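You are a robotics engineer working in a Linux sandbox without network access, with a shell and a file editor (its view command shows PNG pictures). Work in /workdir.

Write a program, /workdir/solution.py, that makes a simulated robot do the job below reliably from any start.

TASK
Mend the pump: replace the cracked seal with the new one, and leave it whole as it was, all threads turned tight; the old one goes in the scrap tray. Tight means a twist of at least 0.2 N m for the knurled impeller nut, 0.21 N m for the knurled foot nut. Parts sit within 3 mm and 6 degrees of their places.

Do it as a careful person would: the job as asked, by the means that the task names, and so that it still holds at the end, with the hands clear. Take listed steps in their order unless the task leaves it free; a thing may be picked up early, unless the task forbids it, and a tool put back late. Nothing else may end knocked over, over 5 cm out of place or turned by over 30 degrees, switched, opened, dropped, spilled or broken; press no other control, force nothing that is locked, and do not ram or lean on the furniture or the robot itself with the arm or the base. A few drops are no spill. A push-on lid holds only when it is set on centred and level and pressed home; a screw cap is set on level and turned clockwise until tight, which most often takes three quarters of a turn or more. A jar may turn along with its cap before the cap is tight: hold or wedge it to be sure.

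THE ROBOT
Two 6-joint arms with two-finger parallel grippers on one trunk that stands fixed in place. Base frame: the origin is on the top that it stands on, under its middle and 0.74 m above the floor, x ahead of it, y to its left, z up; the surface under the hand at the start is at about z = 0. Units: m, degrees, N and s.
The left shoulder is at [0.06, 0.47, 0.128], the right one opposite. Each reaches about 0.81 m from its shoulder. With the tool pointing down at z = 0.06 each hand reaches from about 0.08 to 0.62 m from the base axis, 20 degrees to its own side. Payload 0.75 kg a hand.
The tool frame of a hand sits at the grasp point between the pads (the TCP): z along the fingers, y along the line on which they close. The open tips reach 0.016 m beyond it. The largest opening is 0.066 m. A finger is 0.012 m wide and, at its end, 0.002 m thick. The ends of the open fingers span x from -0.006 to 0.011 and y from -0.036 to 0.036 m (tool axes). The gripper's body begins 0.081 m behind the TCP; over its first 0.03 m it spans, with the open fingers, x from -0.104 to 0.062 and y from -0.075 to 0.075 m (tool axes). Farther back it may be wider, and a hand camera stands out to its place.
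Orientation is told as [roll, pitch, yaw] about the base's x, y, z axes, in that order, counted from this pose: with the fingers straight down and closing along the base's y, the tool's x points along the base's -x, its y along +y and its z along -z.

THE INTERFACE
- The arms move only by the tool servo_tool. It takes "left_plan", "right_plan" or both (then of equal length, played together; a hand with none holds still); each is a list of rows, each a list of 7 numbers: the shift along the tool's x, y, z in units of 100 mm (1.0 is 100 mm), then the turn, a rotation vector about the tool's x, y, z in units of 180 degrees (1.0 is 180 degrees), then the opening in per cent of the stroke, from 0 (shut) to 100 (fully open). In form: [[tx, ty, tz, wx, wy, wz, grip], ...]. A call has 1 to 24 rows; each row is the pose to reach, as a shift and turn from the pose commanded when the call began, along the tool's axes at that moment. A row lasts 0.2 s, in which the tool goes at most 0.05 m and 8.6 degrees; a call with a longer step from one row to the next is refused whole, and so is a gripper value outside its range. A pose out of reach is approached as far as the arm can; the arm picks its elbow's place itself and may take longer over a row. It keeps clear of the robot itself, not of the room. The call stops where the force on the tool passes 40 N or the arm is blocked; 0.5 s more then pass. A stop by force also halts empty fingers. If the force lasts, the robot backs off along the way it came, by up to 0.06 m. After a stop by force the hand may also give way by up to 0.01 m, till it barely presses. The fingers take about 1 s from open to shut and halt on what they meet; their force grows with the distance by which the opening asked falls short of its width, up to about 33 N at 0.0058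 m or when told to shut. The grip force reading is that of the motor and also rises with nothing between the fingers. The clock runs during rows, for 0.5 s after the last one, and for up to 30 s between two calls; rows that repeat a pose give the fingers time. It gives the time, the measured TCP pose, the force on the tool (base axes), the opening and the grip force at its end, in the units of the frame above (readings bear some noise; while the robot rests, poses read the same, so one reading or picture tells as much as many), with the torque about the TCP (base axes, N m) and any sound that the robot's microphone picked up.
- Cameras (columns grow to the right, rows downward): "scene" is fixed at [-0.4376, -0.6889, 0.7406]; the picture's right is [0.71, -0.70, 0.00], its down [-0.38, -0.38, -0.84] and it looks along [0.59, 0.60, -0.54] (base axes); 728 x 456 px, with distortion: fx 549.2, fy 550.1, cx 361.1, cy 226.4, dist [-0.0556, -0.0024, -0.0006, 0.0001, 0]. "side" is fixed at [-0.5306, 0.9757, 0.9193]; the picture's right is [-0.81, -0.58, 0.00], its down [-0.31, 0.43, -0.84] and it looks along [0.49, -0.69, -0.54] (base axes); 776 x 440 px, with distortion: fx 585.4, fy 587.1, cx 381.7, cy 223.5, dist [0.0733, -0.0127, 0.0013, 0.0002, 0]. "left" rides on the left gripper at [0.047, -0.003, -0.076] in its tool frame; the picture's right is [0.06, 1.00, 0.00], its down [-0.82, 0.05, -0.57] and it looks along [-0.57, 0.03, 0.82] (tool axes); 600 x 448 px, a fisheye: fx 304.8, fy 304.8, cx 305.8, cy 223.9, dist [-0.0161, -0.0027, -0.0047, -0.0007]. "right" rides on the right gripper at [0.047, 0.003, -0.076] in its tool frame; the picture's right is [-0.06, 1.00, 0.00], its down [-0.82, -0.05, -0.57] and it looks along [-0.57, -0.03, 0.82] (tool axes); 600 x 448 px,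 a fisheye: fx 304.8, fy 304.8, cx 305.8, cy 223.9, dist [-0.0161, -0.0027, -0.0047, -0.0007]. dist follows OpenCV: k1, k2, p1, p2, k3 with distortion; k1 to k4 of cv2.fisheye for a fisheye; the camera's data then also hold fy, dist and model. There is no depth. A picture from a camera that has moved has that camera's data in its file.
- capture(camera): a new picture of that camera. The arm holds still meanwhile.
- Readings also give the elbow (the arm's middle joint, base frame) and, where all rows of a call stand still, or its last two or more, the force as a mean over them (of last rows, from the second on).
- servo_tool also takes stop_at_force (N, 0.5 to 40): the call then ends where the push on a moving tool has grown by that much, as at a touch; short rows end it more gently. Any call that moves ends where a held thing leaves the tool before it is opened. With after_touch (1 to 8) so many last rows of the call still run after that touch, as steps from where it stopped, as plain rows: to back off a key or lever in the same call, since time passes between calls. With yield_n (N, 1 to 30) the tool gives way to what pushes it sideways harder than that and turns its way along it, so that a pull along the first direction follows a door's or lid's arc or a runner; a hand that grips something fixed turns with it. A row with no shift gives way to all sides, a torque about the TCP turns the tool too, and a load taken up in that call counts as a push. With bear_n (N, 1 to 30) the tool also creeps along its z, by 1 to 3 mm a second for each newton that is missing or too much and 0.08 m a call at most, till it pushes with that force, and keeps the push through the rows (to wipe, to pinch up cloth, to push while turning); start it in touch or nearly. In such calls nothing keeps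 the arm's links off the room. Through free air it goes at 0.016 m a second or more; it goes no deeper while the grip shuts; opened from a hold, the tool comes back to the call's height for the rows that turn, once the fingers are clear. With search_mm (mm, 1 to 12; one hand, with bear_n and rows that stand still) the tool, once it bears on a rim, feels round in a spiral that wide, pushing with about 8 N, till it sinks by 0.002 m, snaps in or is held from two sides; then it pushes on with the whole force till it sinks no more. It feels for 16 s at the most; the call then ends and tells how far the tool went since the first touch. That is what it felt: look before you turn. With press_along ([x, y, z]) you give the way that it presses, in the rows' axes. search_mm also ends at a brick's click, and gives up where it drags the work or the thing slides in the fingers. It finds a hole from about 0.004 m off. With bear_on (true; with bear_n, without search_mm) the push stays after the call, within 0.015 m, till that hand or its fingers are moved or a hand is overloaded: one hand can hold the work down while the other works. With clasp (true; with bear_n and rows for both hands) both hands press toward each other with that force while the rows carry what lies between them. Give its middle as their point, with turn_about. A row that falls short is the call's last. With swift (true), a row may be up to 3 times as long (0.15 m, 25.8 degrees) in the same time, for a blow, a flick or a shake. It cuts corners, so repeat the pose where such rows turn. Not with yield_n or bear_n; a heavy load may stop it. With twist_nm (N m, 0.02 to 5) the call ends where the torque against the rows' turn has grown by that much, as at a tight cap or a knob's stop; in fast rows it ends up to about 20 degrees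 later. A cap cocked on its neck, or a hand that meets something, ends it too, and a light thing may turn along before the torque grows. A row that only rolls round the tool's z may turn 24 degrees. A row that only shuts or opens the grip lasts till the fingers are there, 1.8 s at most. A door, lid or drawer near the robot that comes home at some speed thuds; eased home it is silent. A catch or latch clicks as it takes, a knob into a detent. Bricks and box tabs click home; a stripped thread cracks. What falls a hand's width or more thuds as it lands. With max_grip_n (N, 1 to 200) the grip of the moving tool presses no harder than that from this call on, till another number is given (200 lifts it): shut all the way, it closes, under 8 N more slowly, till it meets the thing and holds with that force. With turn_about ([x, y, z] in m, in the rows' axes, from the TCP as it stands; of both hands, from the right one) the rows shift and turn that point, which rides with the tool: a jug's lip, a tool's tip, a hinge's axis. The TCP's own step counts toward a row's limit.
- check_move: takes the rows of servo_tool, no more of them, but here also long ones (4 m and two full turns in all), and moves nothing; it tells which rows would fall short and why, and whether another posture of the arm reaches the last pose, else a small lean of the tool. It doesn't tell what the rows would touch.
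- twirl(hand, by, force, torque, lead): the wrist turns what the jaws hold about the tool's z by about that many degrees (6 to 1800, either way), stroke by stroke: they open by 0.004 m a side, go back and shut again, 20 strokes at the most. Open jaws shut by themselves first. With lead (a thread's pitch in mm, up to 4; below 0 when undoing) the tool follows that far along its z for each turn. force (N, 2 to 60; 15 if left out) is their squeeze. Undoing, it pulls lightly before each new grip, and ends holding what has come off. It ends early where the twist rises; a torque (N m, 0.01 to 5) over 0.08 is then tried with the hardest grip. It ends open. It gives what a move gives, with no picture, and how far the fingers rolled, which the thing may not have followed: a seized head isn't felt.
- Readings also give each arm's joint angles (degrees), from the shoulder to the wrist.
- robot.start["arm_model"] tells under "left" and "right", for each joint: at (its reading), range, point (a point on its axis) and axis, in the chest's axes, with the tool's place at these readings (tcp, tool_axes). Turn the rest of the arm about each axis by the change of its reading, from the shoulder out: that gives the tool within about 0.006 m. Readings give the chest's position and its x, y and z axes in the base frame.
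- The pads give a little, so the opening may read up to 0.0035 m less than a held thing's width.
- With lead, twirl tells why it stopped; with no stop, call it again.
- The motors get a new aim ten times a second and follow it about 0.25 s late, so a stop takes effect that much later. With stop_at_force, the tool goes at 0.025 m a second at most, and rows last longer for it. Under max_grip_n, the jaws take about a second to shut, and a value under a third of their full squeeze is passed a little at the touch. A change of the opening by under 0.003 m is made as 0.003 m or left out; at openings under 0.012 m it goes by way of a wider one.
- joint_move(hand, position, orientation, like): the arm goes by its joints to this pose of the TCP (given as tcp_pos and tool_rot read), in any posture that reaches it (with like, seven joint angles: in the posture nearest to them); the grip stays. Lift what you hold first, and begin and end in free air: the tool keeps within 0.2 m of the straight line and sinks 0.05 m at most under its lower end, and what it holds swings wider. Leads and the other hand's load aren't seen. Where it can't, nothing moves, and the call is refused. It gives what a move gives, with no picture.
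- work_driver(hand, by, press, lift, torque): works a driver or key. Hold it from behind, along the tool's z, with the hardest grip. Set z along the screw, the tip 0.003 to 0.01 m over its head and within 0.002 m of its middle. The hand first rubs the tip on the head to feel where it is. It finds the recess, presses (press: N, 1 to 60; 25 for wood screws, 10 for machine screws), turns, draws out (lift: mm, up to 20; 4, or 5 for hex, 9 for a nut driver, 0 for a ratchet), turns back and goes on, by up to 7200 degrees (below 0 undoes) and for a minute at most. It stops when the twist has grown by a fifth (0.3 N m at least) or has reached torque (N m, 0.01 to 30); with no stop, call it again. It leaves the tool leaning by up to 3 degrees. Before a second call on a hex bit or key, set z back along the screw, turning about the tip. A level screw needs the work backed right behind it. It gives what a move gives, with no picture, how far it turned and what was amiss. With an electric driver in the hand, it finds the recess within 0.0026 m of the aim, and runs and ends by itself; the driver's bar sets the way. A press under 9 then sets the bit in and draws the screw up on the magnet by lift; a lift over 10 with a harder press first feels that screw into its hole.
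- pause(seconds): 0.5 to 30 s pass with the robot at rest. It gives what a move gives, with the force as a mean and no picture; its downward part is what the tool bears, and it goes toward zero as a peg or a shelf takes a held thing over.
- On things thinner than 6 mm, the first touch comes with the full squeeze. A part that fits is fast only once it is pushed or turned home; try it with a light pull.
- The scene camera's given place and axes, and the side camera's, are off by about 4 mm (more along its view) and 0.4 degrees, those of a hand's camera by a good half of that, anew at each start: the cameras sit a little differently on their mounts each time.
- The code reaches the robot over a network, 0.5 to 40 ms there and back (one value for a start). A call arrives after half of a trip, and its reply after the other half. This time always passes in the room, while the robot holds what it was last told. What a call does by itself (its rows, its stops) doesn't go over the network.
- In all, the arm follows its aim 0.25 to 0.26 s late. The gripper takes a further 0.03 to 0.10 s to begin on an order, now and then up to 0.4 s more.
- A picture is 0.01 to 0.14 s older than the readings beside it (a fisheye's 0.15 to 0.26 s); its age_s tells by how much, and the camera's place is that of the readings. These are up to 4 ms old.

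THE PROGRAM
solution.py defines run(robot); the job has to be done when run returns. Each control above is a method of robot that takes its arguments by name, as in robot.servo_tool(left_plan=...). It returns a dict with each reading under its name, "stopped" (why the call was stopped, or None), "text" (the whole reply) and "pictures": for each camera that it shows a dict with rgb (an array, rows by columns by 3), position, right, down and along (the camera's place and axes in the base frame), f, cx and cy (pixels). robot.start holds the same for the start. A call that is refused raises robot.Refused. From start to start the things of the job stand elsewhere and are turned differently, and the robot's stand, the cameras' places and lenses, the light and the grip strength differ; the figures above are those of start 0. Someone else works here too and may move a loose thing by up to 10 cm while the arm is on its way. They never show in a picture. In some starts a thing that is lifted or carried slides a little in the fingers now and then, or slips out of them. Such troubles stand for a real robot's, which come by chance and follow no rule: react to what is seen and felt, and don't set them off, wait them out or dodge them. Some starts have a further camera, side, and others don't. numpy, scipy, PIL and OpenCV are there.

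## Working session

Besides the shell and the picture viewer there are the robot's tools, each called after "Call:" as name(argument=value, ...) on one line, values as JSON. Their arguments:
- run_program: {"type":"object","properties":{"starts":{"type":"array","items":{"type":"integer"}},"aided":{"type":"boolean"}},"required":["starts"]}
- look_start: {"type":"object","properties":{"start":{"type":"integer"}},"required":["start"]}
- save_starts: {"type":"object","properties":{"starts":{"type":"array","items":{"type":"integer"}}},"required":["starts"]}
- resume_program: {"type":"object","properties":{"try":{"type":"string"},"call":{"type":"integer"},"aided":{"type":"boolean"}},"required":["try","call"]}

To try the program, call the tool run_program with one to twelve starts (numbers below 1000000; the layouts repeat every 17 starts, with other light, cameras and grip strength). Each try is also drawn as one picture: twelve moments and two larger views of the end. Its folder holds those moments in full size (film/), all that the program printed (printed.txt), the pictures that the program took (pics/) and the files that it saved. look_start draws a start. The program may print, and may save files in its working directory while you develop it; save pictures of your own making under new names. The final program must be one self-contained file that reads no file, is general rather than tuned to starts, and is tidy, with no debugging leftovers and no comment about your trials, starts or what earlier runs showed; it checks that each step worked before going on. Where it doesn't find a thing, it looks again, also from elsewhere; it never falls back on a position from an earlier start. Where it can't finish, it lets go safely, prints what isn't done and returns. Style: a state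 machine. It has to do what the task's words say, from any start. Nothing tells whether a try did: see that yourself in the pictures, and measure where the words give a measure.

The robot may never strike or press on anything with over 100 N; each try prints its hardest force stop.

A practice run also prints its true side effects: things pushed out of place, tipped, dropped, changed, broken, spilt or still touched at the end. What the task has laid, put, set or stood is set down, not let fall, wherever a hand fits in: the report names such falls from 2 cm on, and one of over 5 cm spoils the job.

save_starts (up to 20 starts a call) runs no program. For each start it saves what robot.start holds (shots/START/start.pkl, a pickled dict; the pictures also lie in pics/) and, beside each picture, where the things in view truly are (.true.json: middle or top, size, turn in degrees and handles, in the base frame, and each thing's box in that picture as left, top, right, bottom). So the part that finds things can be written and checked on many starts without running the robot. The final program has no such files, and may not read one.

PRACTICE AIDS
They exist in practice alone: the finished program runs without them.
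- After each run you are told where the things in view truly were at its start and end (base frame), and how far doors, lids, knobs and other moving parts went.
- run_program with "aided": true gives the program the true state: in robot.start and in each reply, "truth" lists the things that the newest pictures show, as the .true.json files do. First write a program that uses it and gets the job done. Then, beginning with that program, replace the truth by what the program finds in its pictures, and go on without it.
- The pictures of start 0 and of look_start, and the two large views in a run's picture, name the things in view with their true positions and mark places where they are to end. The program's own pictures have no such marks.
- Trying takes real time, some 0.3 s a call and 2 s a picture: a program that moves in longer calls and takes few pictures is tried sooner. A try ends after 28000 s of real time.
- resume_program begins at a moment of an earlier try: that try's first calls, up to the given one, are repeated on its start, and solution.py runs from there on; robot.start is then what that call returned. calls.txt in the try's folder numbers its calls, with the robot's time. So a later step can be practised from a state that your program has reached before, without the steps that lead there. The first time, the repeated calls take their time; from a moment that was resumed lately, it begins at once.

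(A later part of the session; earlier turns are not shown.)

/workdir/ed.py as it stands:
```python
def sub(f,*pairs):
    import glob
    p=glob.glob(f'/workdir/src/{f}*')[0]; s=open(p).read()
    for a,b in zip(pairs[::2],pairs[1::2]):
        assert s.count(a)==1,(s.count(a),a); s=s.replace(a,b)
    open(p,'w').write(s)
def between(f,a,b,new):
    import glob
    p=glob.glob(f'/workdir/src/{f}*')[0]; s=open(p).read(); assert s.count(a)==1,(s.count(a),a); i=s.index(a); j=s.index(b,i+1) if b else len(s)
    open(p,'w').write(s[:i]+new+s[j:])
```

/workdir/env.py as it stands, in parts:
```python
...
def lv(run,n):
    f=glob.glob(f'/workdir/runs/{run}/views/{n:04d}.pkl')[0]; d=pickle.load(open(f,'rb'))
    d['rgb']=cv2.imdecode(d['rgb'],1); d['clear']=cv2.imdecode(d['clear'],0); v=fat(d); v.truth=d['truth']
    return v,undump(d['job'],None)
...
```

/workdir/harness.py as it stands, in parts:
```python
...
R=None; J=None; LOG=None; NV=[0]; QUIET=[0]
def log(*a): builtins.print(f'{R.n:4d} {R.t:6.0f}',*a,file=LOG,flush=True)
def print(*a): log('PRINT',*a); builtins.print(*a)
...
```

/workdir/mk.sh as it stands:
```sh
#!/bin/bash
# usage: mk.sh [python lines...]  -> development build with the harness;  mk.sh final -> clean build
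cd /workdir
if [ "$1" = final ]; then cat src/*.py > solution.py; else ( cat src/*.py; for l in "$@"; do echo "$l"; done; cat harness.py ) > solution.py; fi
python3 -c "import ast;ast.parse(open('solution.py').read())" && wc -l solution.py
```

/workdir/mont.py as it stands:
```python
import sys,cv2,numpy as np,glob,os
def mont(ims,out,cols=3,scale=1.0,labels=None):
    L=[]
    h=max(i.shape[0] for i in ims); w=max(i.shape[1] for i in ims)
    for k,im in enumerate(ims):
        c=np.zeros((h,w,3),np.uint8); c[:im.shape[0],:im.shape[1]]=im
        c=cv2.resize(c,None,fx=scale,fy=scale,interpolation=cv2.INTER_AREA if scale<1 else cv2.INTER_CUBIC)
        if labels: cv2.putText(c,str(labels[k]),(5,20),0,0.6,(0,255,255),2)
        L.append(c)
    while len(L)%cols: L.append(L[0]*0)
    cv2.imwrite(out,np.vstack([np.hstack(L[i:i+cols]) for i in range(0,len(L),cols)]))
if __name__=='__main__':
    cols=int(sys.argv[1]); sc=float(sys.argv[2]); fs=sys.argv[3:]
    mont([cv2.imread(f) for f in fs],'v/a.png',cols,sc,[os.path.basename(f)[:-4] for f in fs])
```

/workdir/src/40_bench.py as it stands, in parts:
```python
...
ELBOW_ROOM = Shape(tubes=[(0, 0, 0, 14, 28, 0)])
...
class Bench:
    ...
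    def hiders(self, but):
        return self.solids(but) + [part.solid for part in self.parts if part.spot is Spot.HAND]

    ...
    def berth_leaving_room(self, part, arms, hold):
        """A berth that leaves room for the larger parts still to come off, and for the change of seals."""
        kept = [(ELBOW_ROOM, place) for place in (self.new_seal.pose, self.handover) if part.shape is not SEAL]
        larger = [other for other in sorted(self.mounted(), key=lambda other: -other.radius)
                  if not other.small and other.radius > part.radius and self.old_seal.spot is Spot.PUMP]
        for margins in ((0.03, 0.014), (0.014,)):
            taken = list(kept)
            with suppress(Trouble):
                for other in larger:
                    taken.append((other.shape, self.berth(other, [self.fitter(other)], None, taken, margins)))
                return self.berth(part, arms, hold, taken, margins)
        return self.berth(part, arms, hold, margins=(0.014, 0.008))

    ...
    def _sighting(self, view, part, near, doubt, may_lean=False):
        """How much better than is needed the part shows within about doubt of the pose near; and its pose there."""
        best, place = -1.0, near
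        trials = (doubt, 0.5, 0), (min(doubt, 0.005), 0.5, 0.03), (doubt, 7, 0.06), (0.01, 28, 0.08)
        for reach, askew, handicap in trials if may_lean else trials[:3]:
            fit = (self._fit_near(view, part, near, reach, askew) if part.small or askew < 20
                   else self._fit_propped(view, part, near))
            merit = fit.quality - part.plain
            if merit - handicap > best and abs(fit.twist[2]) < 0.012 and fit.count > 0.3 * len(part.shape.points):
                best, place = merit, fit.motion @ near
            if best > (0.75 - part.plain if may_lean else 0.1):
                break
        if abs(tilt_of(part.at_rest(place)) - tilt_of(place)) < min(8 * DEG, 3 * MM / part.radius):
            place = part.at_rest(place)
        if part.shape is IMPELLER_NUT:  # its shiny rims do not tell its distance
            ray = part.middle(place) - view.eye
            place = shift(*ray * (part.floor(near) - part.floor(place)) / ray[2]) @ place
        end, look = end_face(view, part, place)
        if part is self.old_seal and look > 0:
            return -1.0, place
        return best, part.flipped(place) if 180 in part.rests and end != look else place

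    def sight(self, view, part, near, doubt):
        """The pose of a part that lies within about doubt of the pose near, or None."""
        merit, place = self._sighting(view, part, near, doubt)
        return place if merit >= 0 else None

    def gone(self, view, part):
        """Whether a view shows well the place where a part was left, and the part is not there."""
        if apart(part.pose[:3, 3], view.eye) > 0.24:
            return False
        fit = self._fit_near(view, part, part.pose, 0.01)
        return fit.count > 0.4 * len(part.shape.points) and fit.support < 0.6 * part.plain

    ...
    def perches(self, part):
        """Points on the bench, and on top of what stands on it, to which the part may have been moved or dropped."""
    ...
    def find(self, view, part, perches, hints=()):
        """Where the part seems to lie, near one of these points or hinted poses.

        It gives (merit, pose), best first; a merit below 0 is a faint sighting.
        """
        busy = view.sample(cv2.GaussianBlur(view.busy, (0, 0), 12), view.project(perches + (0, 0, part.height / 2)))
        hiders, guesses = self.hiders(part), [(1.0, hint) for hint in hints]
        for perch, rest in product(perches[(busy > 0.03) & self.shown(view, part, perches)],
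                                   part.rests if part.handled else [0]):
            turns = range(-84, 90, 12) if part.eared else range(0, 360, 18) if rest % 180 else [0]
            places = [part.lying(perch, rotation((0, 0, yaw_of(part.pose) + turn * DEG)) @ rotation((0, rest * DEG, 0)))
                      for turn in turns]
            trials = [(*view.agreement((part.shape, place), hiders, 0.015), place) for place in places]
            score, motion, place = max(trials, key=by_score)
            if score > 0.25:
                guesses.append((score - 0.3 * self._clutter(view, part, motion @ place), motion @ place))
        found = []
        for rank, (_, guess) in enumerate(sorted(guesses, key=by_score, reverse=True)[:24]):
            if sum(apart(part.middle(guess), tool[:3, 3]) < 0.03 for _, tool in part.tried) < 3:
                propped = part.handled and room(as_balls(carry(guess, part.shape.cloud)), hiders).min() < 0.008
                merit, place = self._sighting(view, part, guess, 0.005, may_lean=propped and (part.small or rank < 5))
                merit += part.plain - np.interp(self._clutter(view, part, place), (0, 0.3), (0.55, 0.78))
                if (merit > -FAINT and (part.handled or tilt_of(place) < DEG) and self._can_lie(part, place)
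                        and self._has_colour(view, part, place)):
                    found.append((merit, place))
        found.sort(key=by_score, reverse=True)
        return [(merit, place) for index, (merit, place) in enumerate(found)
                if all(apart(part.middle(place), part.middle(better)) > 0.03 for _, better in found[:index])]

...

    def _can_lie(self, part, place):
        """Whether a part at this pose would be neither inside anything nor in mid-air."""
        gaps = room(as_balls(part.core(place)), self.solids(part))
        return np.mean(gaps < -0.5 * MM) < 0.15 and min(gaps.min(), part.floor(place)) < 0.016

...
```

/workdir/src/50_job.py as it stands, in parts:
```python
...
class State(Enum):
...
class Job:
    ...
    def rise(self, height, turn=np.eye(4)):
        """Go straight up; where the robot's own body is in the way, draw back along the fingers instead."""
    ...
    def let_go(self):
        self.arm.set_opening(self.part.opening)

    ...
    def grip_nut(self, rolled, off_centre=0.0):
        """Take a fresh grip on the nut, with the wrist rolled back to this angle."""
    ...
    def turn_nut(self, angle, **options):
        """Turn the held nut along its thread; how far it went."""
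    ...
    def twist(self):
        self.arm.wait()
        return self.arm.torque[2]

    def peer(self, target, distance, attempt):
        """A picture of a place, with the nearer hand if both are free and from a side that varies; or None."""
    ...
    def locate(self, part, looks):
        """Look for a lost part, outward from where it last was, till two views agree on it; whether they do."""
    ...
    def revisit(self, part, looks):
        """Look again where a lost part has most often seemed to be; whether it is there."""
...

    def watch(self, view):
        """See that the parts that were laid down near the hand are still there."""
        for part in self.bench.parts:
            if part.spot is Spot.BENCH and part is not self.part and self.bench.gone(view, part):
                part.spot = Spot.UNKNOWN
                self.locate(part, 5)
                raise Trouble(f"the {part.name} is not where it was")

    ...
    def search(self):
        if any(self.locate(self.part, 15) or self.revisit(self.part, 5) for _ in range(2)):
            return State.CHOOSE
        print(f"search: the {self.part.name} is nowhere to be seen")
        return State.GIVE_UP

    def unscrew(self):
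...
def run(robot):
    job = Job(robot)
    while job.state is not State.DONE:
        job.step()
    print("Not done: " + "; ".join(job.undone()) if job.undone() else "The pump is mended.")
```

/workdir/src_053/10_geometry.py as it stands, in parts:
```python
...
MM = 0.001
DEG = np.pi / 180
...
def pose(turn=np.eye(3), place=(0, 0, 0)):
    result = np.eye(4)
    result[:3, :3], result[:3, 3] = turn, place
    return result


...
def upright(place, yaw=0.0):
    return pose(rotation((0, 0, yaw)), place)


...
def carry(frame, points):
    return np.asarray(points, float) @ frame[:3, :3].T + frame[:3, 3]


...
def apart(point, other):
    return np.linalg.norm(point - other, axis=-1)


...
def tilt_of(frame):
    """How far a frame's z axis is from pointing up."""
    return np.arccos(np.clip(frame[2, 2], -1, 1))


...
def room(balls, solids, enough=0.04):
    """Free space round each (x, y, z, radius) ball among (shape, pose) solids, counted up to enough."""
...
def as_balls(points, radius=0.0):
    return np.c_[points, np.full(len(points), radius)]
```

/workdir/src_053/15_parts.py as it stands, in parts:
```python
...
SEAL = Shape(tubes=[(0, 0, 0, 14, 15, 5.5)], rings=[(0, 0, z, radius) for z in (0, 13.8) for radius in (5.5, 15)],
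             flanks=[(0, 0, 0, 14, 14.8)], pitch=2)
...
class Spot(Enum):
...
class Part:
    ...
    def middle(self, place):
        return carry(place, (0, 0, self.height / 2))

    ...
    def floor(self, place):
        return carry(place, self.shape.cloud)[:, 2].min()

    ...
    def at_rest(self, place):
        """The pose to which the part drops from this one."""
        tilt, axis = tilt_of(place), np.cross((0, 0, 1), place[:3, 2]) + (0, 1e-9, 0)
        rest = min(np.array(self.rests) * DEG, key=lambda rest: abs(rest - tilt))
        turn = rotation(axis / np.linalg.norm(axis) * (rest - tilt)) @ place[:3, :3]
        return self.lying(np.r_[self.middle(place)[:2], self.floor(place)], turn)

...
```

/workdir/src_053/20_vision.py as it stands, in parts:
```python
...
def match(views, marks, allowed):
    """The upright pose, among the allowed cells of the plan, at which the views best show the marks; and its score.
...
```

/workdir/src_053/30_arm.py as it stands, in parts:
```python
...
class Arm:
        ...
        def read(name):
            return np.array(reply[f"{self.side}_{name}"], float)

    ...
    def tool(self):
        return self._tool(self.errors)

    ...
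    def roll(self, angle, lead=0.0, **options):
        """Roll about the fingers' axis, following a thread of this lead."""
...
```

View /workdir/v/a.png

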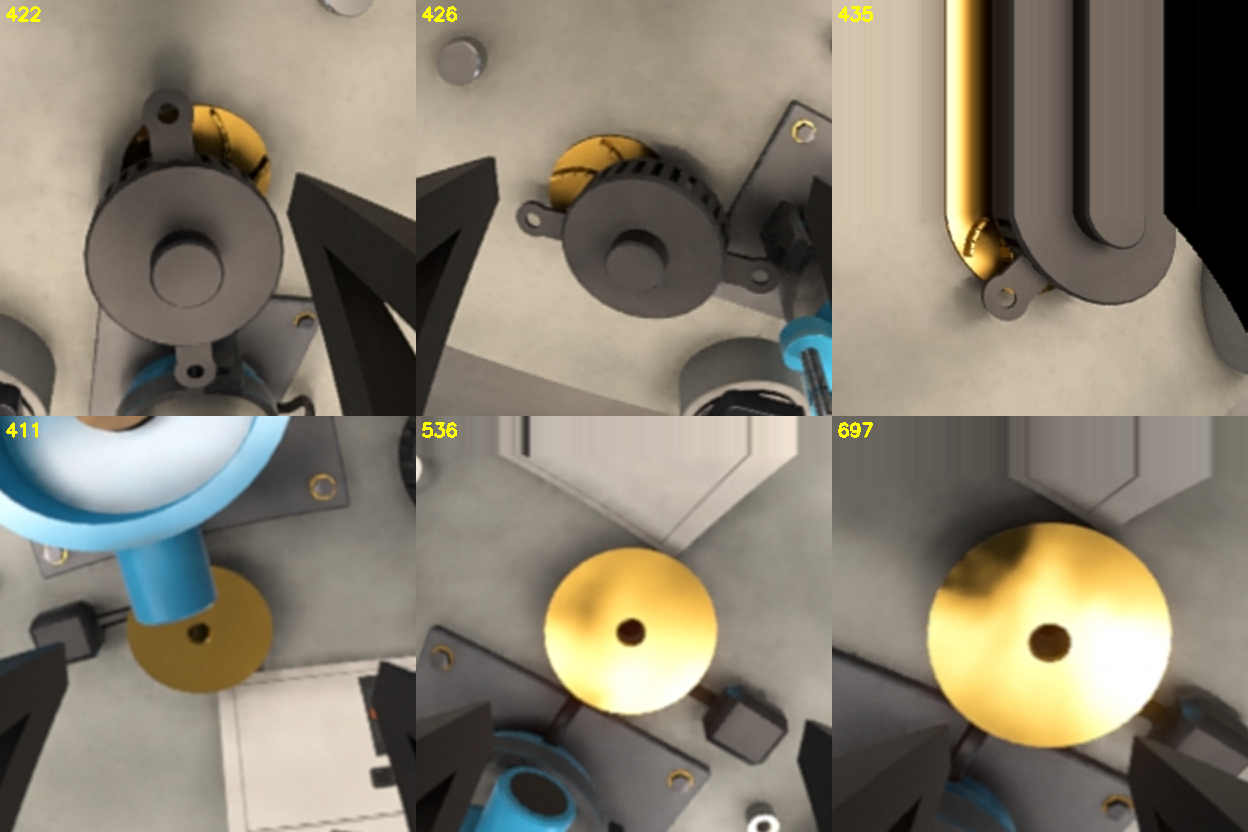

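```bash
cd /workdir && python3 - <<'E'
import glob,re,os
n=0
for f in sorted(glob.glob('runs/0*_start*/log.txt')):
    L=open(f).read().split('\n')
    if not L or '== SURVEY' not in L[0]: continue
    s=int(f.split('start')[1].split('/')[0])
    if s>1000: continue
    n+=1; st=None; ev=[]; shut=None
    for l in L:
        m=re.match(r'\s*(\d+)\s+(\d+) == (\w+) (.*) \[',l)
        if m: st=m.group(3,4)
        if 'shut w' in l: shut=int(l.split()[1])
        if 'PRINT' in l and ('left the tool' in l or 'left the fingers' in l): ev.append(f'{st[0]}:{st[1]}+{int(l.split()[1])-shut}s')
    und=[l for l in L if 'UNDONE' in l]
    if ev: print(f.split('/')[1],ev,und and und[0].split('PRINT')[1][:10])
print(n)
E
```

```text
019_start34 ['SCRAP:cracked seal+4s']  UNDONE 9 
022_start56 ['FIT:impeller+3s']  UNDONE 0 
028_start73 ['LIFT_OFF:cracked seal+1s']  UNDONE 10
028_start81 ['LIFT_OFF:impeller+2s']  UNDONE 10
030_start88 ['PARK:impeller+3s']  UNDONE 0 
031_start102 ['FIT:impeller+3s', 'FIT:impeller nut+3s']  UNDONE 7 
031_start99 ['PARK:impeller nut+8s']  UNDONE 9 
038_start112 ['LIFT_OFF:suction plate+2s', 'FIT:new seal+3s', 'PARK:new seal+3s']  UNDONE 0 
038_start114 ['PARK:suction plate+6s']  UNDONE 0 
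039_start122 ['FIT:impeller nut+3s']  UNDONE 0 
040_start132 ['PARK:suction plate+3s']  UNDONE 8 
053_start139 ['FIT:suction plate+4s', 'FIT:suction plate+3s']  UNDONE 0 
053_start148 ['LIFT_OFF:cracked seal+1s', 'FIT:impeller+3s']  UNDONE 0 
053_start150 ['FETCH:cracked seal+2s']  UNDONE 0 
054_start152 ['FIT:strainer+3s']  UNDONE 0 
054_start157 ['PARK:suction plate+4s']  UNDONE 8 
054_start162 ['FIT:new seal+2s']  UNDONE 0 
059_start165 ['PARK:impeller+4s']  UNDONE 10
059_start167 ['PARK:impeller+4s', 'PARK:cracked seal+3s']  UNDONE 8 
110
```

```bash
cd /workdir && python3 - <<'E'
exec(open('ed.py').read())
sub('40','''        """The pose of a part that lies within about doubt of the pose near, or None."""
        merit, place = self._sighting(view, part, near, doubt)
        return place if merit >= 0 else None
''','''        """The pose of a part that lies within about doubt of the pose near, or None; right there it may be faint."""
        merit, place = self._sighting(view, part, near, doubt)
        right_there = apart(part.middle(place), part.middle(near)) < 0.006
        return place if merit >= -right_there * part.plain / 4 else None
''','''        if abs(tilt_of(part.at_rest(place)) - tilt_of(place)) < min(8 * DEG, 3 * MM / part.radius):
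            place = part.at_rest(place)
''','''        slack = min((8 if self._propped(part, place) else 20) * DEG, 3 * MM / part.radius)
        if abs(tilt_of(part.at_rest(place)) - tilt_of(place)) < slack:
            place = part.at_rest(place)
''','''                propped = part.handled and room(as_balls(carry(guess, part.shape.cloud)), hiders).min() < 0.008
''','''                propped = part.handled and self._propped(part, guess)
''','''    def _can_lie(self, part, place):
''','''    def _propped(self, part, place):
        """Whether a part at this pose has something by it to lean on."""
        return room(as_balls(carry(place, part.shape.cloud)), self.hiders(part)).min() < 0.008

    def _can_lie(self, part, place):
''')
E
python3 lint.py
cat > t9.py <<'E'
exec(open('env.py').read())
import re
for f in sorted(glob.glob('runs/0[345]*_start*/log.txt')):
    L=open(f).read().split('\n'); run=f.split('/')[1]
    if '== SURVEY' not in L[0] or int(run[:3])<38: continue
    last=None; k=0
    for l in L:
        if '== FETCH' in l: k=0
        if ' look ' in l: last=int(l.split()[0]); k+=1
        if 'PRINT fetch' in l and 'not where it was' in l and k<=2:
            v,j=lv(run,last); p=j.part
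            if p.name not in l: continue
            m,pl=j.bench._sighting(v,p,p.pose,.022 if k==1 else .005); s=j.bench.sight(v,p,p.pose,.022 if k==1 else .005)
            print(run,last,k,p.name,f'merit {m:.2f} off {apart(p.middle(pl),p.middle(p.pose))/MM:.1f} tilt {tilt_of(pl)/DEG:.0f}','ACCEPT' if s is not None else 'reject')
for n in (761,786,805):
    v,j=lv('059_start171',n); p=j.part; s=j.bench.sight(v,p,p.pose,.022); print(n,np.round(s[:3,3]/MM,1),round(tilt_of(s)/DEG))
E
python3 t9.py
```

```text
Traceback (most recent call last):
  File "/workdir/t9.py", line 13, in <module>
    m,pl=j.bench._sighting(v,p,p.pose,.022 if k==1 else .005); s=j.bench.sight(v,p,p.pose,.022 if k==1 else .005)
                                                                 ~~~~~~~~~~~~~^^^^^^^^^^^^^^^^^^^^^^^^^^^^^^^^^^^
  File "/workdir/src/40_bench.py", line 372, in sight
    return place if merit >= -right_there * part.plain / 4 else None
                             ^^^^^^^^^^^^
TypeError: The numpy boolean negative, the `-` operator, is not supported, use the `~` operator or the logical_not function instead.
```

```bash
cd /workdir && cat > t10.py <<'E'
exec(open('env.py').read())
run='059_start165'
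for n in (422,426,440,459,471):
    v,j=lv(run,n); b=j.bench; s=[p for p in b.parts if p.name=='strainer'][0]
    print(n,'was',np.round(s.pose[:3,3]/MM),'gone',b.gone(v,s),round(apart(s.pose[:3,3],v.eye),2))
    s.spot=Spot.UNKNOWN; t=time.time()
    for m,p in b.find(v,s,b.perches(s)): print('   ',round(m,2),np.round(s.middle(p)/MM),round(tilt_of(p)/DEG),round(s.floor(p)/MM))
E
python3 t10.py; grep -n "== TIGHTEN impeller" runs/059_start169/log.txt
```

```text
422 was [180. 160.  -1.] gone False 0.27
    0.08 [105. 129.  41.] 12 11
426 was [180. 160.  -1.] gone False 0.27
    -0.03 [105. 129.  40.] 11 11
440 was [180. 160.  -1.] gone False 0.37
459 was [180. 160.  -1.] gone False 0.32
    0.08 [106. 129.  39.] 11 10
471 was [180. 160.  -1.] gone True 0.23
510: 685    931 == TIGHTEN impeller nut [1390s]
```

```bash
cd /workdir && python3 - <<'E'
exec(open('ed.py').read())
sub('40','''        return place if merit >= -right_there * part.plain / 4 else None
''','''        return place if merit >= (-part.plain / 4 if right_there else 0) else None
''')
sub('50','''        if any(self.locate(self.part, 15) or self.revisit(self.part, 5) for _ in range(2)):
            return State.CHOOSE
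        print(f"search: the {self.part.name} is nowhere to be seen")
        return State.GIVE_UP
''','''        """Look for a lost part all over the bench, and then under any large part that has been knocked aside."""
        lost = self.part
        if any(self.locate(lost, 15) or self.revisit(lost, 5) for _ in range(2)):
            return State.CHOOSE
        for cover in self.bench.parts:
            if cover.spot is Spot.BENCH and not cover.small and self.has_strayed(cover):
                lost.pose, lost.spot, lost.hunt = upright((*cover.pose[:2, 3], 0)), Spot.BENCH, None
                self.part = cover
                return State.FETCH
        print(f"search: the {lost.name} is nowhere to be seen")
        return State.GIVE_UP
''','''    def watch(self, view):
''','''    def has_strayed(self, part):
        """Whether a part that was laid down now lies somewhere else."""
        view = self.peer(part.middle(part.pose), 0.08, 0)
        if view is None or self.bench.sight(view, part, part.pose, 0.012) is not None:
            return False
        part.spot = Spot.UNKNOWN
        return self.locate(part, 10)

    def watch(self, view):
''')
E
python3 lint.py; python3 t9.py; ./mk.sh "RESUME=('059_start165',418)" "UNTIL=lambda J: J.bench.old_seal.spot is not Spot.PUMP and J.bench.stack[1].spot is Spot.PUMP"
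```

```text
038_start113 752 1 spacer merit -0.60 off 0.0 tilt 0 reject
039_start116 460 1 cracked seal merit -1.00 off 31.4 tilt 0 reject
039_start120 509 1 impeller merit -0.54 off 23.0 tilt 0 reject
039_start121 945 1 foot nut merit -0.02 off 1.2 tilt 0 ACCEPT
039_start123 547 1 new seal merit -0.54 off 30.3 tilt 0 reject
040_start133 491 2 new seal merit -0.50 off 4.1 tilt 0 reject
040_start134 503 1 new seal merit -0.54 off 20.5 tilt 0 reject
040_start135 765 1 spacer merit -0.01 off 0.7 tilt 0 ACCEPT
053_start140 500 2 new seal merit -0.60 off 0.0 tilt 0 reject
054_start151 730 1 spacer merit -0.60 off 0.0 tilt 0 reject
054_start162 634 2 impeller merit -0.57 off 1.5 tilt 0 reject
059_start163 962 1 foot nut merit -0.50 off 26.5 tilt 0 reject
059_start167 697 1 impeller merit -0.05 off 2.9 tilt 16 ACCEPT
059_start168 736 1 suction plate merit -0.22 off 26.8 tilt 7 reject
059_start171 650 1 suction plate merit -0.42 off 27.0 tilt 0 reject
059_start171 764 2 spacer merit -0.09 off 3.3 tilt 22 ACCEPT
059_start171 789 2 spacer merit -0.09 off 3.0 tilt 23 ACCEPT
059_start171 808 2 spacer merit -0.14 off 1.4 tilt 21 ACCEPT
059_start171 945 2 spacer merit -0.22 off 3.2 tilt 118 reject
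059_start172 481 2 new seal merit -0.60 off 0.0 tilt 0 reject
761 [ 200.1 -124.5   -1.6] 22
786 [ 205.6 -122.2   -2.5] 23
805 [ 204.9 -122.5   -1.3] 21
2173 solution.py
```

```bash
cd /workdir && python3 - <<'E'
exec(open('ed.py').read())
sub('40','''        slack = min((8 if self._propped(part, place) else 20) * DEG, 3 * MM / part.radius)
''','''        slack = 30 * DEG if part.small and not self._propped(part, place) else min(8 * DEG, 3 * MM / part.radius)
''')
E
python3 lint.py; python3 t9.py | tail -9; ./mk.sh "RESUME=('059_start165',418)" "UNTIL=lambda J: J.bench.old_seal.spot is not Spot.PUMP and J.bench.stack[1].spot is Spot.PUMP"
```

```text
059_start171 650 1 suction plate merit -0.42 off 27.0 tilt 0 reject
059_start171 764 2 spacer merit -0.09 off 0.5 tilt 0 ACCEPT
059_start171 789 2 spacer merit -0.09 off 0.9 tilt 0 ACCEPT
059_start171 808 2 spacer merit -0.14 off 3.8 tilt 0 ACCEPT
059_start171 945 2 spacer merit -0.22 off 3.2 tilt 118 reject
059_start172 481 2 new seal merit -0.60 off 0.0 tilt 0 reject
761 [ 200.1 -121.9   -5. ] 0
786 [ 203.4 -120.6   -5.9] 0
805 [ 203.  -120.8   -4.6] 0
2173 solution.py
```

Call:
resume_program(try="runs/059_start165", call=418, aided=true)

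```text
start 165: the program ran to its end; ended at 1369 s after 355 calls; force stops 0; side effects: none; picture: runs/060_start165/film.png
truly, at the start (base frame, m): new seal middle [-0.005, -0.208, 0.007], turned -2.0 degrees; suction plate middle [0.145, 0.0, 0.134], turned -90.0 degrees; strainer basket middle [0.145, 0.0, 0.15], turned -90.0 degrees; stud spacer middle [0.145, 0.066, 0.137], turned -90.0 degrees; stud spacer middle [0.145, -0.066, 0.137], turned -90.0 degrees; knurled foot nut middle [0.145, 0.066, 0.161], turned -90.0 degrees; knurled foot nut middle [0.145, -0.066, 0.161], turned -90.0 degrees; scrap tray top [0.22, -0.26, 0.008], turned -90.0 degrees; scrap tray middle [0.22, -0.26, 0.022], turned -90.0 degrees; drainage pump leaflet middle [0.535, 0.171, 0.133], turned -90.0 degrees
truly, at the end (base frame, m): new seal middle [-0.005, -0.208, 0.007], turned -2.0 degrees; open impeller middle [0.118, 0.153, 0.012], turned -89.0 degrees; suction plate middle [0.327, 0.132, 0.01], turned -82.0 degrees; strainer basket middle [0.099, 0.16, 0.027], turned 159.0 degrees; stud spacer middle [0.256, 0.072, 0.007], turned 14.0 degrees; stud spacer middle [0.088, -0.147, 0.007], turned 39.0 degrees; knurled foot nut middle [0.236, 0.273, 0.013], turned -150.0 degrees; knurled foot nut middle [0.339, -0.126, 0.013], turned 156.0 degrees; knurled impeller nut middle [0.166, 0.262, 0.007], turned -136.0 degrees; cracked seal middle [0.145, 0.0, 0.103], turned -90.0 degrees; scrap tray top [0.22, -0.26, 0.008], turned -90.0 degrees; scrap tray middle [0.22, -0.26, 0.022], turned -90.0 degrees
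park: the impeller is not where it was
search: the impeller is nowhere to be seen
UNDONE 10 troubles 1 t 1369 real 1320
```

```bash
cd /workdir && awk '/== FETCH strainer/{f=1} f' runs/060_start165/log.txt | grep -E "==|PRINT|find|look|push|shut|hold|STRAINER|settle" | cut -c1-130 | head -60; grep -B14 "== FETCH strainer" runs/060_start165/log.txt | grep -v "fit " | head -20 | cut -c1-130
```

```text
 575    995 == FETCH strainer [642s]
 579   1001   look left [105. 132. 113.] rolled -6 tilt 11
 579   1001     fit ['STRAINER'] sup 0.90/0.85 n 154 -0.3 -0.9 0.4 -0.8 -0.3 0.1
 582   1004   look left [104. 131.  88.] rolled -6 tilt 12
 582   1004     fit ['STRAINER'] sup 0.87/0.85 n 149 0.0 -0.1 -0.1 -0.3 -0.1 0.0
 588   1010     settle 0.4 -0.5 0.2 -0.0 0.2 0.2
 589   1011     shut w 30.7 z 65.7 grip 33.2 [0.  3.3 0. ]
 590   1012     push 0.2 1.3 -1.2 0.3 0.0 0.4 z 89.5 F [ 0.6 -0.9 -7.7]
 590   1012 == PARK strainer [666s]
 593   1015   look left [200. 159.  91.] rolled 3 tilt 1
 593   1015     fit ['STRAINER'] sup 0.79/0.75 n 146 -0.1 0.2 0.1 -0.5 0.1 0.1
 593   1015     fit ['STRAINER'] sup 0.79/0.75 n 146 -0.0 0.2 0.1 -0.6 0.1 0.1
 593   1015     hold [ 3.1  0.5 45.6] tilt 0.7
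 598   1019   look left [ 96. 158. 192.] rolled 2 tilt 0
 601   1023   look left [159. 128. 227.] rolled 97 tilt 1
 605   1030   look left [ 45.  99. 188.] rolled -93 tilt 0
 611   1042   look left [117. 153. 192.] rolled 155 tilt 0
 615   1050   look left [123. 115. 229.] rolled -46 tilt 1
 615   1050 PRINT park: the impeller is not where it was
 615   1050 == RECOVER strainer [749s]
 617   1052     push 0.0 0.3 0.5 0.0 -0.0 0.0 z 254.6 F [-2.  10.1 -7.7]
 617   1052 == PARK strainer [752s]
 620   1054   look left [ 90. 159.  95.] rolled -58 tilt 1
 620   1054     fit ['STRAINER'] sup 0.77/0.74 n 146 0.1 -0.1 0.2 -0.3 -0.1 0.0
 620   1054     fit ['STRAINER'] sup 0.81/0.79 n 146 0.1 -0.1 0.4 -0.4 -0.3 0.0
 620   1054     hold [ 3.1  0.6 45.8] tilt 0.9
 621   1057     settle -0.7 1.7 2.8 0.1 -0.0 0.3
 622   1058     push -1.1 -0.5 -1.0 0.2 0.3 -0.1 z 52.5 F [-2.7  9.4  7.5]
 623   1059     push -0.0 -1.7 1.2 -0.1 0.3 0.0 z 52.4 F [-1.3 -3.6  8.7]
 624   1060     push 0.1 -1.8 2.4 -0.4 0.3 0.1 z 51.4 F [-1.5  4.9 17.9]
 626   1062     push 0.3 -2.0 -2.8 0.3 0.1 -0.5 z 92.7 F [-1.1 -0.6 -7.1]
 628   1063   look left [ 95. 155.  93.] rolled -55 tilt 1
 628   1063     fit ['STRAINER'] sup 0.23/0.20 n 178 4.1 -3.5 2.8 0.0 -0.1 1.4
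 628   1063     fit ['STRAINER'] sup 0.44/0.40 n 167 2.5 -1.5 4.3 -0.1 -0.2 3.0
 628   1063     fit ['STRAINER'] sup 0.33/0.28 n 176 3.3 -4.5 2.1 4.2 -5.7 0.9
 628   1063 == SEARCH impeller [776s]
 632   1068   look left [143. 205. 147.] rolled 3 tilt 0
 636   1081   look left [254.  33. 153.] rolled 96 tilt 1
 640   1096   look left [ 46. 299. 190.] rolled -98 tilt 1
 646   1105   look right [ 55. -46. 193.] rolled 151 tilt 1
 651   1114   look left [-53. 139. 140.] rolled -49 tilt 15
 655   1119   look left [352. 149. 161.] rolled 50 tilt 2
 659   1131   look left [ 74. 131. 150.] rolled 2 tilt 1
 663   1141   look left [218. 372. 153.] rolled 102 tilt 1
 668   1152   look right [ 228. -135.  142.] rolled -96 tilt 1
 675   1176   look left [-53. 267. 151.] rolled 156 tilt 0
 682   1192   look right [  95. -226.  140.] rolled -51 tilt 2
 687   1206   look left [369. 254. 147.] rolled 50 tilt 0
 691   1218   look left [-22.  91. 194.] rolled 1 tilt 31
 696   1224   look left [307. 482. 151.] rolled 99 tilt 0
 701   1234   look right [ 341. -223.  138.] rolled -95 tilt 2
 706   1243   look left [465. 167. 174.] rolled 2 tilt 14
 710   1251   look left [229.  10. 157.] rolled 96 tilt 0
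 716   1265   look left [-45. 115. 159.] rolled -108 tilt 45
 721   1274   look right [ -72. -210.  143.] rolled 152 tilt 2
 725   1282   look right [455. -61. 200.] rolled -50 tilt 31
 730   1290   look left [463. 247. 214.] rolled 49 tilt 14
 734   1295   look left [499. 288. 231.] rolled 2 tilt 0
 738   1300   look left [430. 429. 148.] rolled 97 tilt 1
 742   1307   look left [467. 107. 194.] rolled -92 tilt 15
 545    930   look right [ 396. -124.  144.] rolled 47 tilt 16
 549    935   look right [444. -64. 153.] rolled -2 tilt 30
 554    951   look left [245. 191. 142.] rolled 97 tilt 2
 559    963   look left [493. 273. 235.] rolled -91 tilt 1
 563    969   look left [308. 142.  96.] rolled 2 tilt 1
 567    973   look left [174. 174.  95.] rolled 1 tilt 0
 571    976   look left [163. 179. 153.] rolled 2 tilt 0
 571    976     find strainer 571 [105. 128.  40.] 11 merit 0.19 0.87 0.81 clutter 0.17
 575    995   look left [124. 131. 200.] rolled 95 tilt 0
 575    995     find strainer 575 [105. 129.  40.] 11 merit 0.05 0.82 0.80 clutter 0.28
 575    995 == FETCH strainer [642s]
```

```bash
cd /workdir && python3 - <<'E'
exec(open('ed.py').read())
sub('50','''                lost.pose, lost.spot, lost.hunt = upright((*cover.pose[:2, 3], 0)), Spot.BENCH, None
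                self.part = cover
''','''                self.part, lost.pose, lost.hunt = cover, upright((*cover.pose[:2, 3], 0)), None
''')
sub('40','''        """A berth that leaves room for the larger parts still to come off, and for the change of seals."""
        kept = [(ELBOW_ROOM, place) for place in (self.new_seal.pose, self.handover) if part.shape is not SEAL]
''','''        """A berth that leaves room for the larger parts still to come off, the change of seals and any lost part."""
        kept = [(ELBOW_ROOM, place) for place in (self.new_seal.pose, self.handover) if part.shape is not SEAL]
        kept += [other.solid for other in self.parts if other.spot is Spot.UNKNOWN]
''')
E
python3 lint.py; ./mk.sh "RESUME=('059_start165',418)" "UNTIL=lambda J: J.bench.old_seal.spot is not Spot.PUMP and J.bench.stack[1].spot is Spot.PUMP"
```

```text
2173 solution.py
```

Call:
resume_program(try="runs/059_start165", call=418, aided=true)

```text
start 165: the program ran to its end; ended at 1156 s after 307 calls; force stops 0; side effects: rp impeller is still touched; picture: runs/061_start165/film.png
truly, at the start (base frame, m): new seal middle [-0.005, -0.208, 0.007], turned -2.0 degrees; suction plate middle [0.145, 0.0, 0.134], turned -90.0 degrees; strainer basket middle [0.145, 0.0, 0.15], turned -90.0 degrees; stud spacer middle [0.145, 0.066, 0.137], turned -90.0 degrees; stud spacer middle [0.145, -0.066, 0.137], turned -90.0 degrees; knurled foot nut middle [0.145, 0.066, 0.161], turned -90.0 degrees; knurled foot nut middle [0.145, -0.066, 0.161], turned -90.0 degrees; scrap tray top [0.22, -0.26, 0.008], turned -90.0 degrees; scrap tray middle [0.22, -0.26, 0.022], turned -90.0 degrees; drainage pump leaflet middle [0.535, 0.171, 0.133],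 turned -90.0 degrees
truly, at the end (base frame, m): new seal middle [0.145, -0.001, 0.103], turned -2.0 degrees; open impeller middle [0.145, 0.001, 0.122], turned -88.0 degrees; suction plate middle [0.327, 0.132, 0.01], turned -82.0 degrees; strainer basket middle [0.206, 0.163, 0.02], turned 115.0 degrees; stud spacer middle [0.256, 0.072, 0.007], turned 14.0 degrees; stud spacer middle [0.088, -0.147, 0.007], turned 39.0 degrees; knurled foot nut middle [0.236, 0.273, 0.013], turned -150.0 degrees; knurled foot nut middle [0.339, -0.126, 0.013], turned 156.0 degrees; knurled impeller nut middle [0.166, 0.262, 0.007], turned -136.0 degrees; cracked seal middle [0.221, -0.259, 0.015], turned -100.0 degrees; scrap tray top [0.22, -0.26, 0.008], turned -90.0 degrees; scrap tray middle [0.22, -0.26, 0.022], turned -90.0 degrees; drainage pump leaflet middle [0.535, 0.171, 0.133], turned -90.0 degrees
UNDONE 8 troubles 0 t 1156 real 1078
```

```bash
cd /workdir && cat > x9.py <<'E'
def tyaw(p):
    tr=R.capture(camera=J.arm.side).get('truth') or []
    tr=[t for t in tr if 'impeller nut' in t['name']]
    return [v for k,v in tr[0].items() if 'turn' in k or 'yaw' in k][0] if tr else np.nan
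p=J.part; a=J.arm
J.let_go(); a.roll(-40*DEG-a.rolled); a.roll(8*DEG,0); fr=J.twist(); pin=p.pinch
builtins.print('friction',fr,'yaw',tyaw(p),'z',p.pose[2,3])
def series(name,step,n):
    out=[]; y0=tyaw(p)
    for k in range(n):
        J.turn_nut(step*DEG); out.append(f'{a.torque[2]:.2f}')
    builtins.print(name,f'{y0:.0f}->{tyaw(p):.0f}',' '.join(out),f'w {a.opening/MM:.1f} z {a.tool[2,3]/MM:.1f}')
for off,dz,step,n in VAR:
    p.pinch=pin+dz*MM
    J.grip_nut(-32*DEG,off_centre=off*MM); series(f'off {off} dz {dz} step {step}',step,n)
    J.grip_nut(0,off_centre=0); J.turn_nut(-35*DEG); 
    for k in range(6):
        y=tyaw(p)
        if abs(y+32)<2: break
        J.turn_nut((y+32)*DEG)
J.let_go(); J.rise(0.05)
E
./mk.sh "RESUME=('059_start169',685)" "EXP='x9.py'" "VAR=[(2,0,3,12),(0,0,3,12),(3.5,0,3,12),(2,-2,3,12),(0,-2,3,12),(2,0,6,6),(2,2,3,12),(-2,0,3,12)]"
```

```text
2174 solution.py
```

Call:
resume_program(try="runs/059_start169", call=685, aided=true)

```text
start 169: the program ran to its end; ended at 1124 s after 285 calls; force stops 0; side effects: none; picture: runs/062_start169/film.png
truly, at the start (base frame, m): new seal middle [0.119, -0.145, 0.007], turned 159.0 degrees; suction plate middle [0.145, 0.05, 0.134], turned -90.0 degrees; strainer basket middle [0.145, 0.05, 0.15], turned -90.0 degrees; stud spacer middle [0.145, 0.116, 0.137], turned -90.0 degrees; stud spacer middle [0.145, -0.016, 0.137], turned -90.0 degrees; knurled foot nut middle [0.145, 0.116, 0.161], turned -90.0 degrees; knurled foot nut middle [0.145, -0.016, 0.161], turned -90.0 degrees; scrap tray top [0.22, -0.21, 0.008], turned -90.0 degrees; scrap tray middle [0.22, -0.21, 0.022], turned -90.0 degrees; drainage pump leaflet middle [0.443, 0.346, 0.133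], turned -100.0 degrees
truly, at the end (base frame, m): new seal middle [0.145, 0.049, 0.103], turned 155.0 degrees; open impeller middle [0.145, 0.049, 0.122], turned -99.0 degrees; suction plate middle [0.259, 0.345, 0.01], turned -61.0 degrees; strainer basket middle [0.168, 0.226, 0.02], turned 26.0 degrees; stud spacer middle [0.048, 0.178, 0.007], turned 157.0 degrees; stud spacer middle [0.202, -0.072, 0.007], turned 112.0 degrees; knurled foot nut middle [0.247, 0.165, 0.013], turned -154.0 degrees; knurled foot nut middle [0.35, -0.164, 0.013], turned 119.0 degrees; knurled impeller nut middle [0.145, 0.05, 0.141], turned -30.0 degrees; cracked seal middle [0.221, -0.209, 0.015], turned 34.0 degrees; scrap tray top [0.22, -0.21, 0.008], turned -90.0 degrees; scrap tray middle [0.22, -0.21, 0.022], turned -90.0 degrees; drainage pump leaflet middle [0.443, 0.346, 0.133], turned -100.0 degrees
friction -0.01 yaw 1.0 z 0.13407178907004924
off 2 dz 0 step 3 1->-9 0.15 0.16 0.24 0.25 0.30 0.32 0.27 0.29 0.24 0.29 0.22 0.29 w 24.3 z 154.6
off 0 dz 0 step 3 -18->-19 0.33 0.36 0.34 0.34 0.29 0.29 0.29 0.29 0.22 0.25 0.21 0.25 w 24.7 z 154.1
off 3.5 dz 0 step 3 -20->-21 0.42 0.35 0.36 0.36 0.39 0.36 0.32 0.31 0.28 0.23 0.28 0.27 w 24.7 z 154.2
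off 2 dz -2 step 3 -22->-24 0.36 0.35 0.45 0.39 0.41 0.39 0.36 0.37 0.32 0.29 0.34 0.29 w 24.8 z 156.3
off 0 dz -2 step 3 -24->-26 0.49 0.41 0.42 0.47 0.40 0.40 0.44 0.41 0.30 0.49 0.53 0.29 w 24.1 z 155.3
off 2 dz 0 step 6 -26->-27 0.44 0.40 0.36 0.35 0.31 0.28 w 24.8 z 155.2
off 2 dz 2 step 3 -27->-28 0.50 0.49 0.36 0.38 0.37 0.33 0.36 0.31 0.36 0.34 0.26 0.28 w 24.8 z 155.5
off -2 dz 0 step 3 -28->-30 0.39 0.59 0.50 0.46 0.40 0.45 0.39 0.40 0.48 0.61 0.48 0.81 w 23.0 z 152.3
```

```bash
cd /workdir && rm -rf src_063 && cp -r src src_063 && python3 lint.py; ./mk.sh final; grep -nE "open\(|pickle|RESUME|EXP|truth|import " solution.py; grep -niE "#.*(trial|start [0-9]|run [0-9]|earlier)" solution.py; diff -r src src_053
```

```text
2059 solution.py
8:from collections import Counter
9:from contextlib import suppress
10:from dataclasses import dataclass, field, replace
11:from enum import Enum, auto
12:from functools import cached_property
13:from itertools import product
14:from operator import itemgetter
16:import cv2
17:import numpy as np
18:from scipy.spatial.distance import cdist
19:from scipy.spatial.transform import Rotation
diff -r src/40_bench.py src_053/40_bench.py
213,214c213
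<             if (free[index] > MM and BODY.hides(eye, rim).mean() < 0.3
<                     and all(arm.angles_for(at) is not None for at in (tool, above[chosen[index]]))):
---
>             if free[index] > MM and BODY.hides(eye, rim).mean() < 0.3 and arm.angles_for(tool) is not None:
274c273
<         """A berth that leaves room for the larger parts still to come off, the change of seals and any lost part."""
---
>         """A berth that leaves room for the larger parts still to come off, and for the change of seals."""
276d274
<         kept += [other.solid for other in self.parts if other.spot is Spot.UNKNOWN]
358,359c356
<         slack = 30 * DEG if part.small and not self._propped(part, place) else min(8 * DEG, 3 * MM / part.radius)
<         if abs(tilt_of(part.at_rest(place)) - tilt_of(place)) < slack:
---
>         if abs(tilt_of(part.at_rest(place)) - tilt_of(place)) < min(8 * DEG, 3 * MM / part.radius):
370c367
<         """The pose of a part that lies within about doubt of the pose near, or None; right there it may be faint."""
---
>         """The pose of a part that lies within about doubt of the pose near, or None."""
372,373c369
<         right_there = apart(part.middle(place), part.middle(near)) < 0.006
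<         return place if merit >= (-part.plain / 4 if right_there else 0) else None
---
>         return place if merit >= 0 else None
436c432
<                 propped = part.handled and self._propped(part, guess)
---
>                 propped = part.handled and room(as_balls(carry(guess, part.shape.cloud)), hiders).min() < 0.008
451,454d446
< 
<     def _propped(self, part, place):
<         """Whether a part at this pose has something by it to lean on."""
<         return room(as_balls(carry(place, part.shape.cloud)), self.hiders(part)).min() < 0.008
diff -r src/50_job.py src_053/50_job.py
253,260d252
<     def has_strayed(self, part):
<         """Whether a part that was laid down now lies somewhere else."""
<         view = self.peer(part.middle(part.pose), 0.08, 0)
<         if view is None or self.bench.sight(view, part, part.pose, 0.012) is not None:
<             return False
<         part.spot = Spot.UNKNOWN
<         return self.locate(part, 10)
< 
404,406c396
<         """Look for a lost part all over the bench, and then under any large part that has been knocked aside."""
<         lost = self.part
<         if any(self.locate(lost, 15) or self.revisit(lost, 5) for _ in range(2)):
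---
>         if any(self.locate(self.part, 15) or self.revisit(self.part, 5) for _ in range(2)):
408,412c398
<         for cover in self.bench.parts:
<             if cover.spot is Spot.BENCH and not cover.small and self.has_strayed(cover):
<                 self.part, lost.pose, lost.hunt = cover, upright((*cover.pose[:2, 3], 0)), None
<                 return State.FETCH
<         print(f"search: the {lost.name} is nowhere to be seen")
---
>         print(f"search: the {self.part.name} is nowhere to be seen")
551c537
<         """Turn the nut on in small steps till the twist is about twice its need, as the reading is only rough."""
---
>         """Turn the nut on in small steps till the twist is well over what it needs."""
557c543
<         for reserve in (2.1, 2.0, 1.8, 1.5):
---
>         for reserve in (1.35, 1.3, 1.2, 1.1):
559c545
<             for _ in range(12):
---
>             for _ in range(10):
562c548
<                 if peak > 2.25 * part.tight:
---
>                 if peak > 1.55 * part.tight:
```

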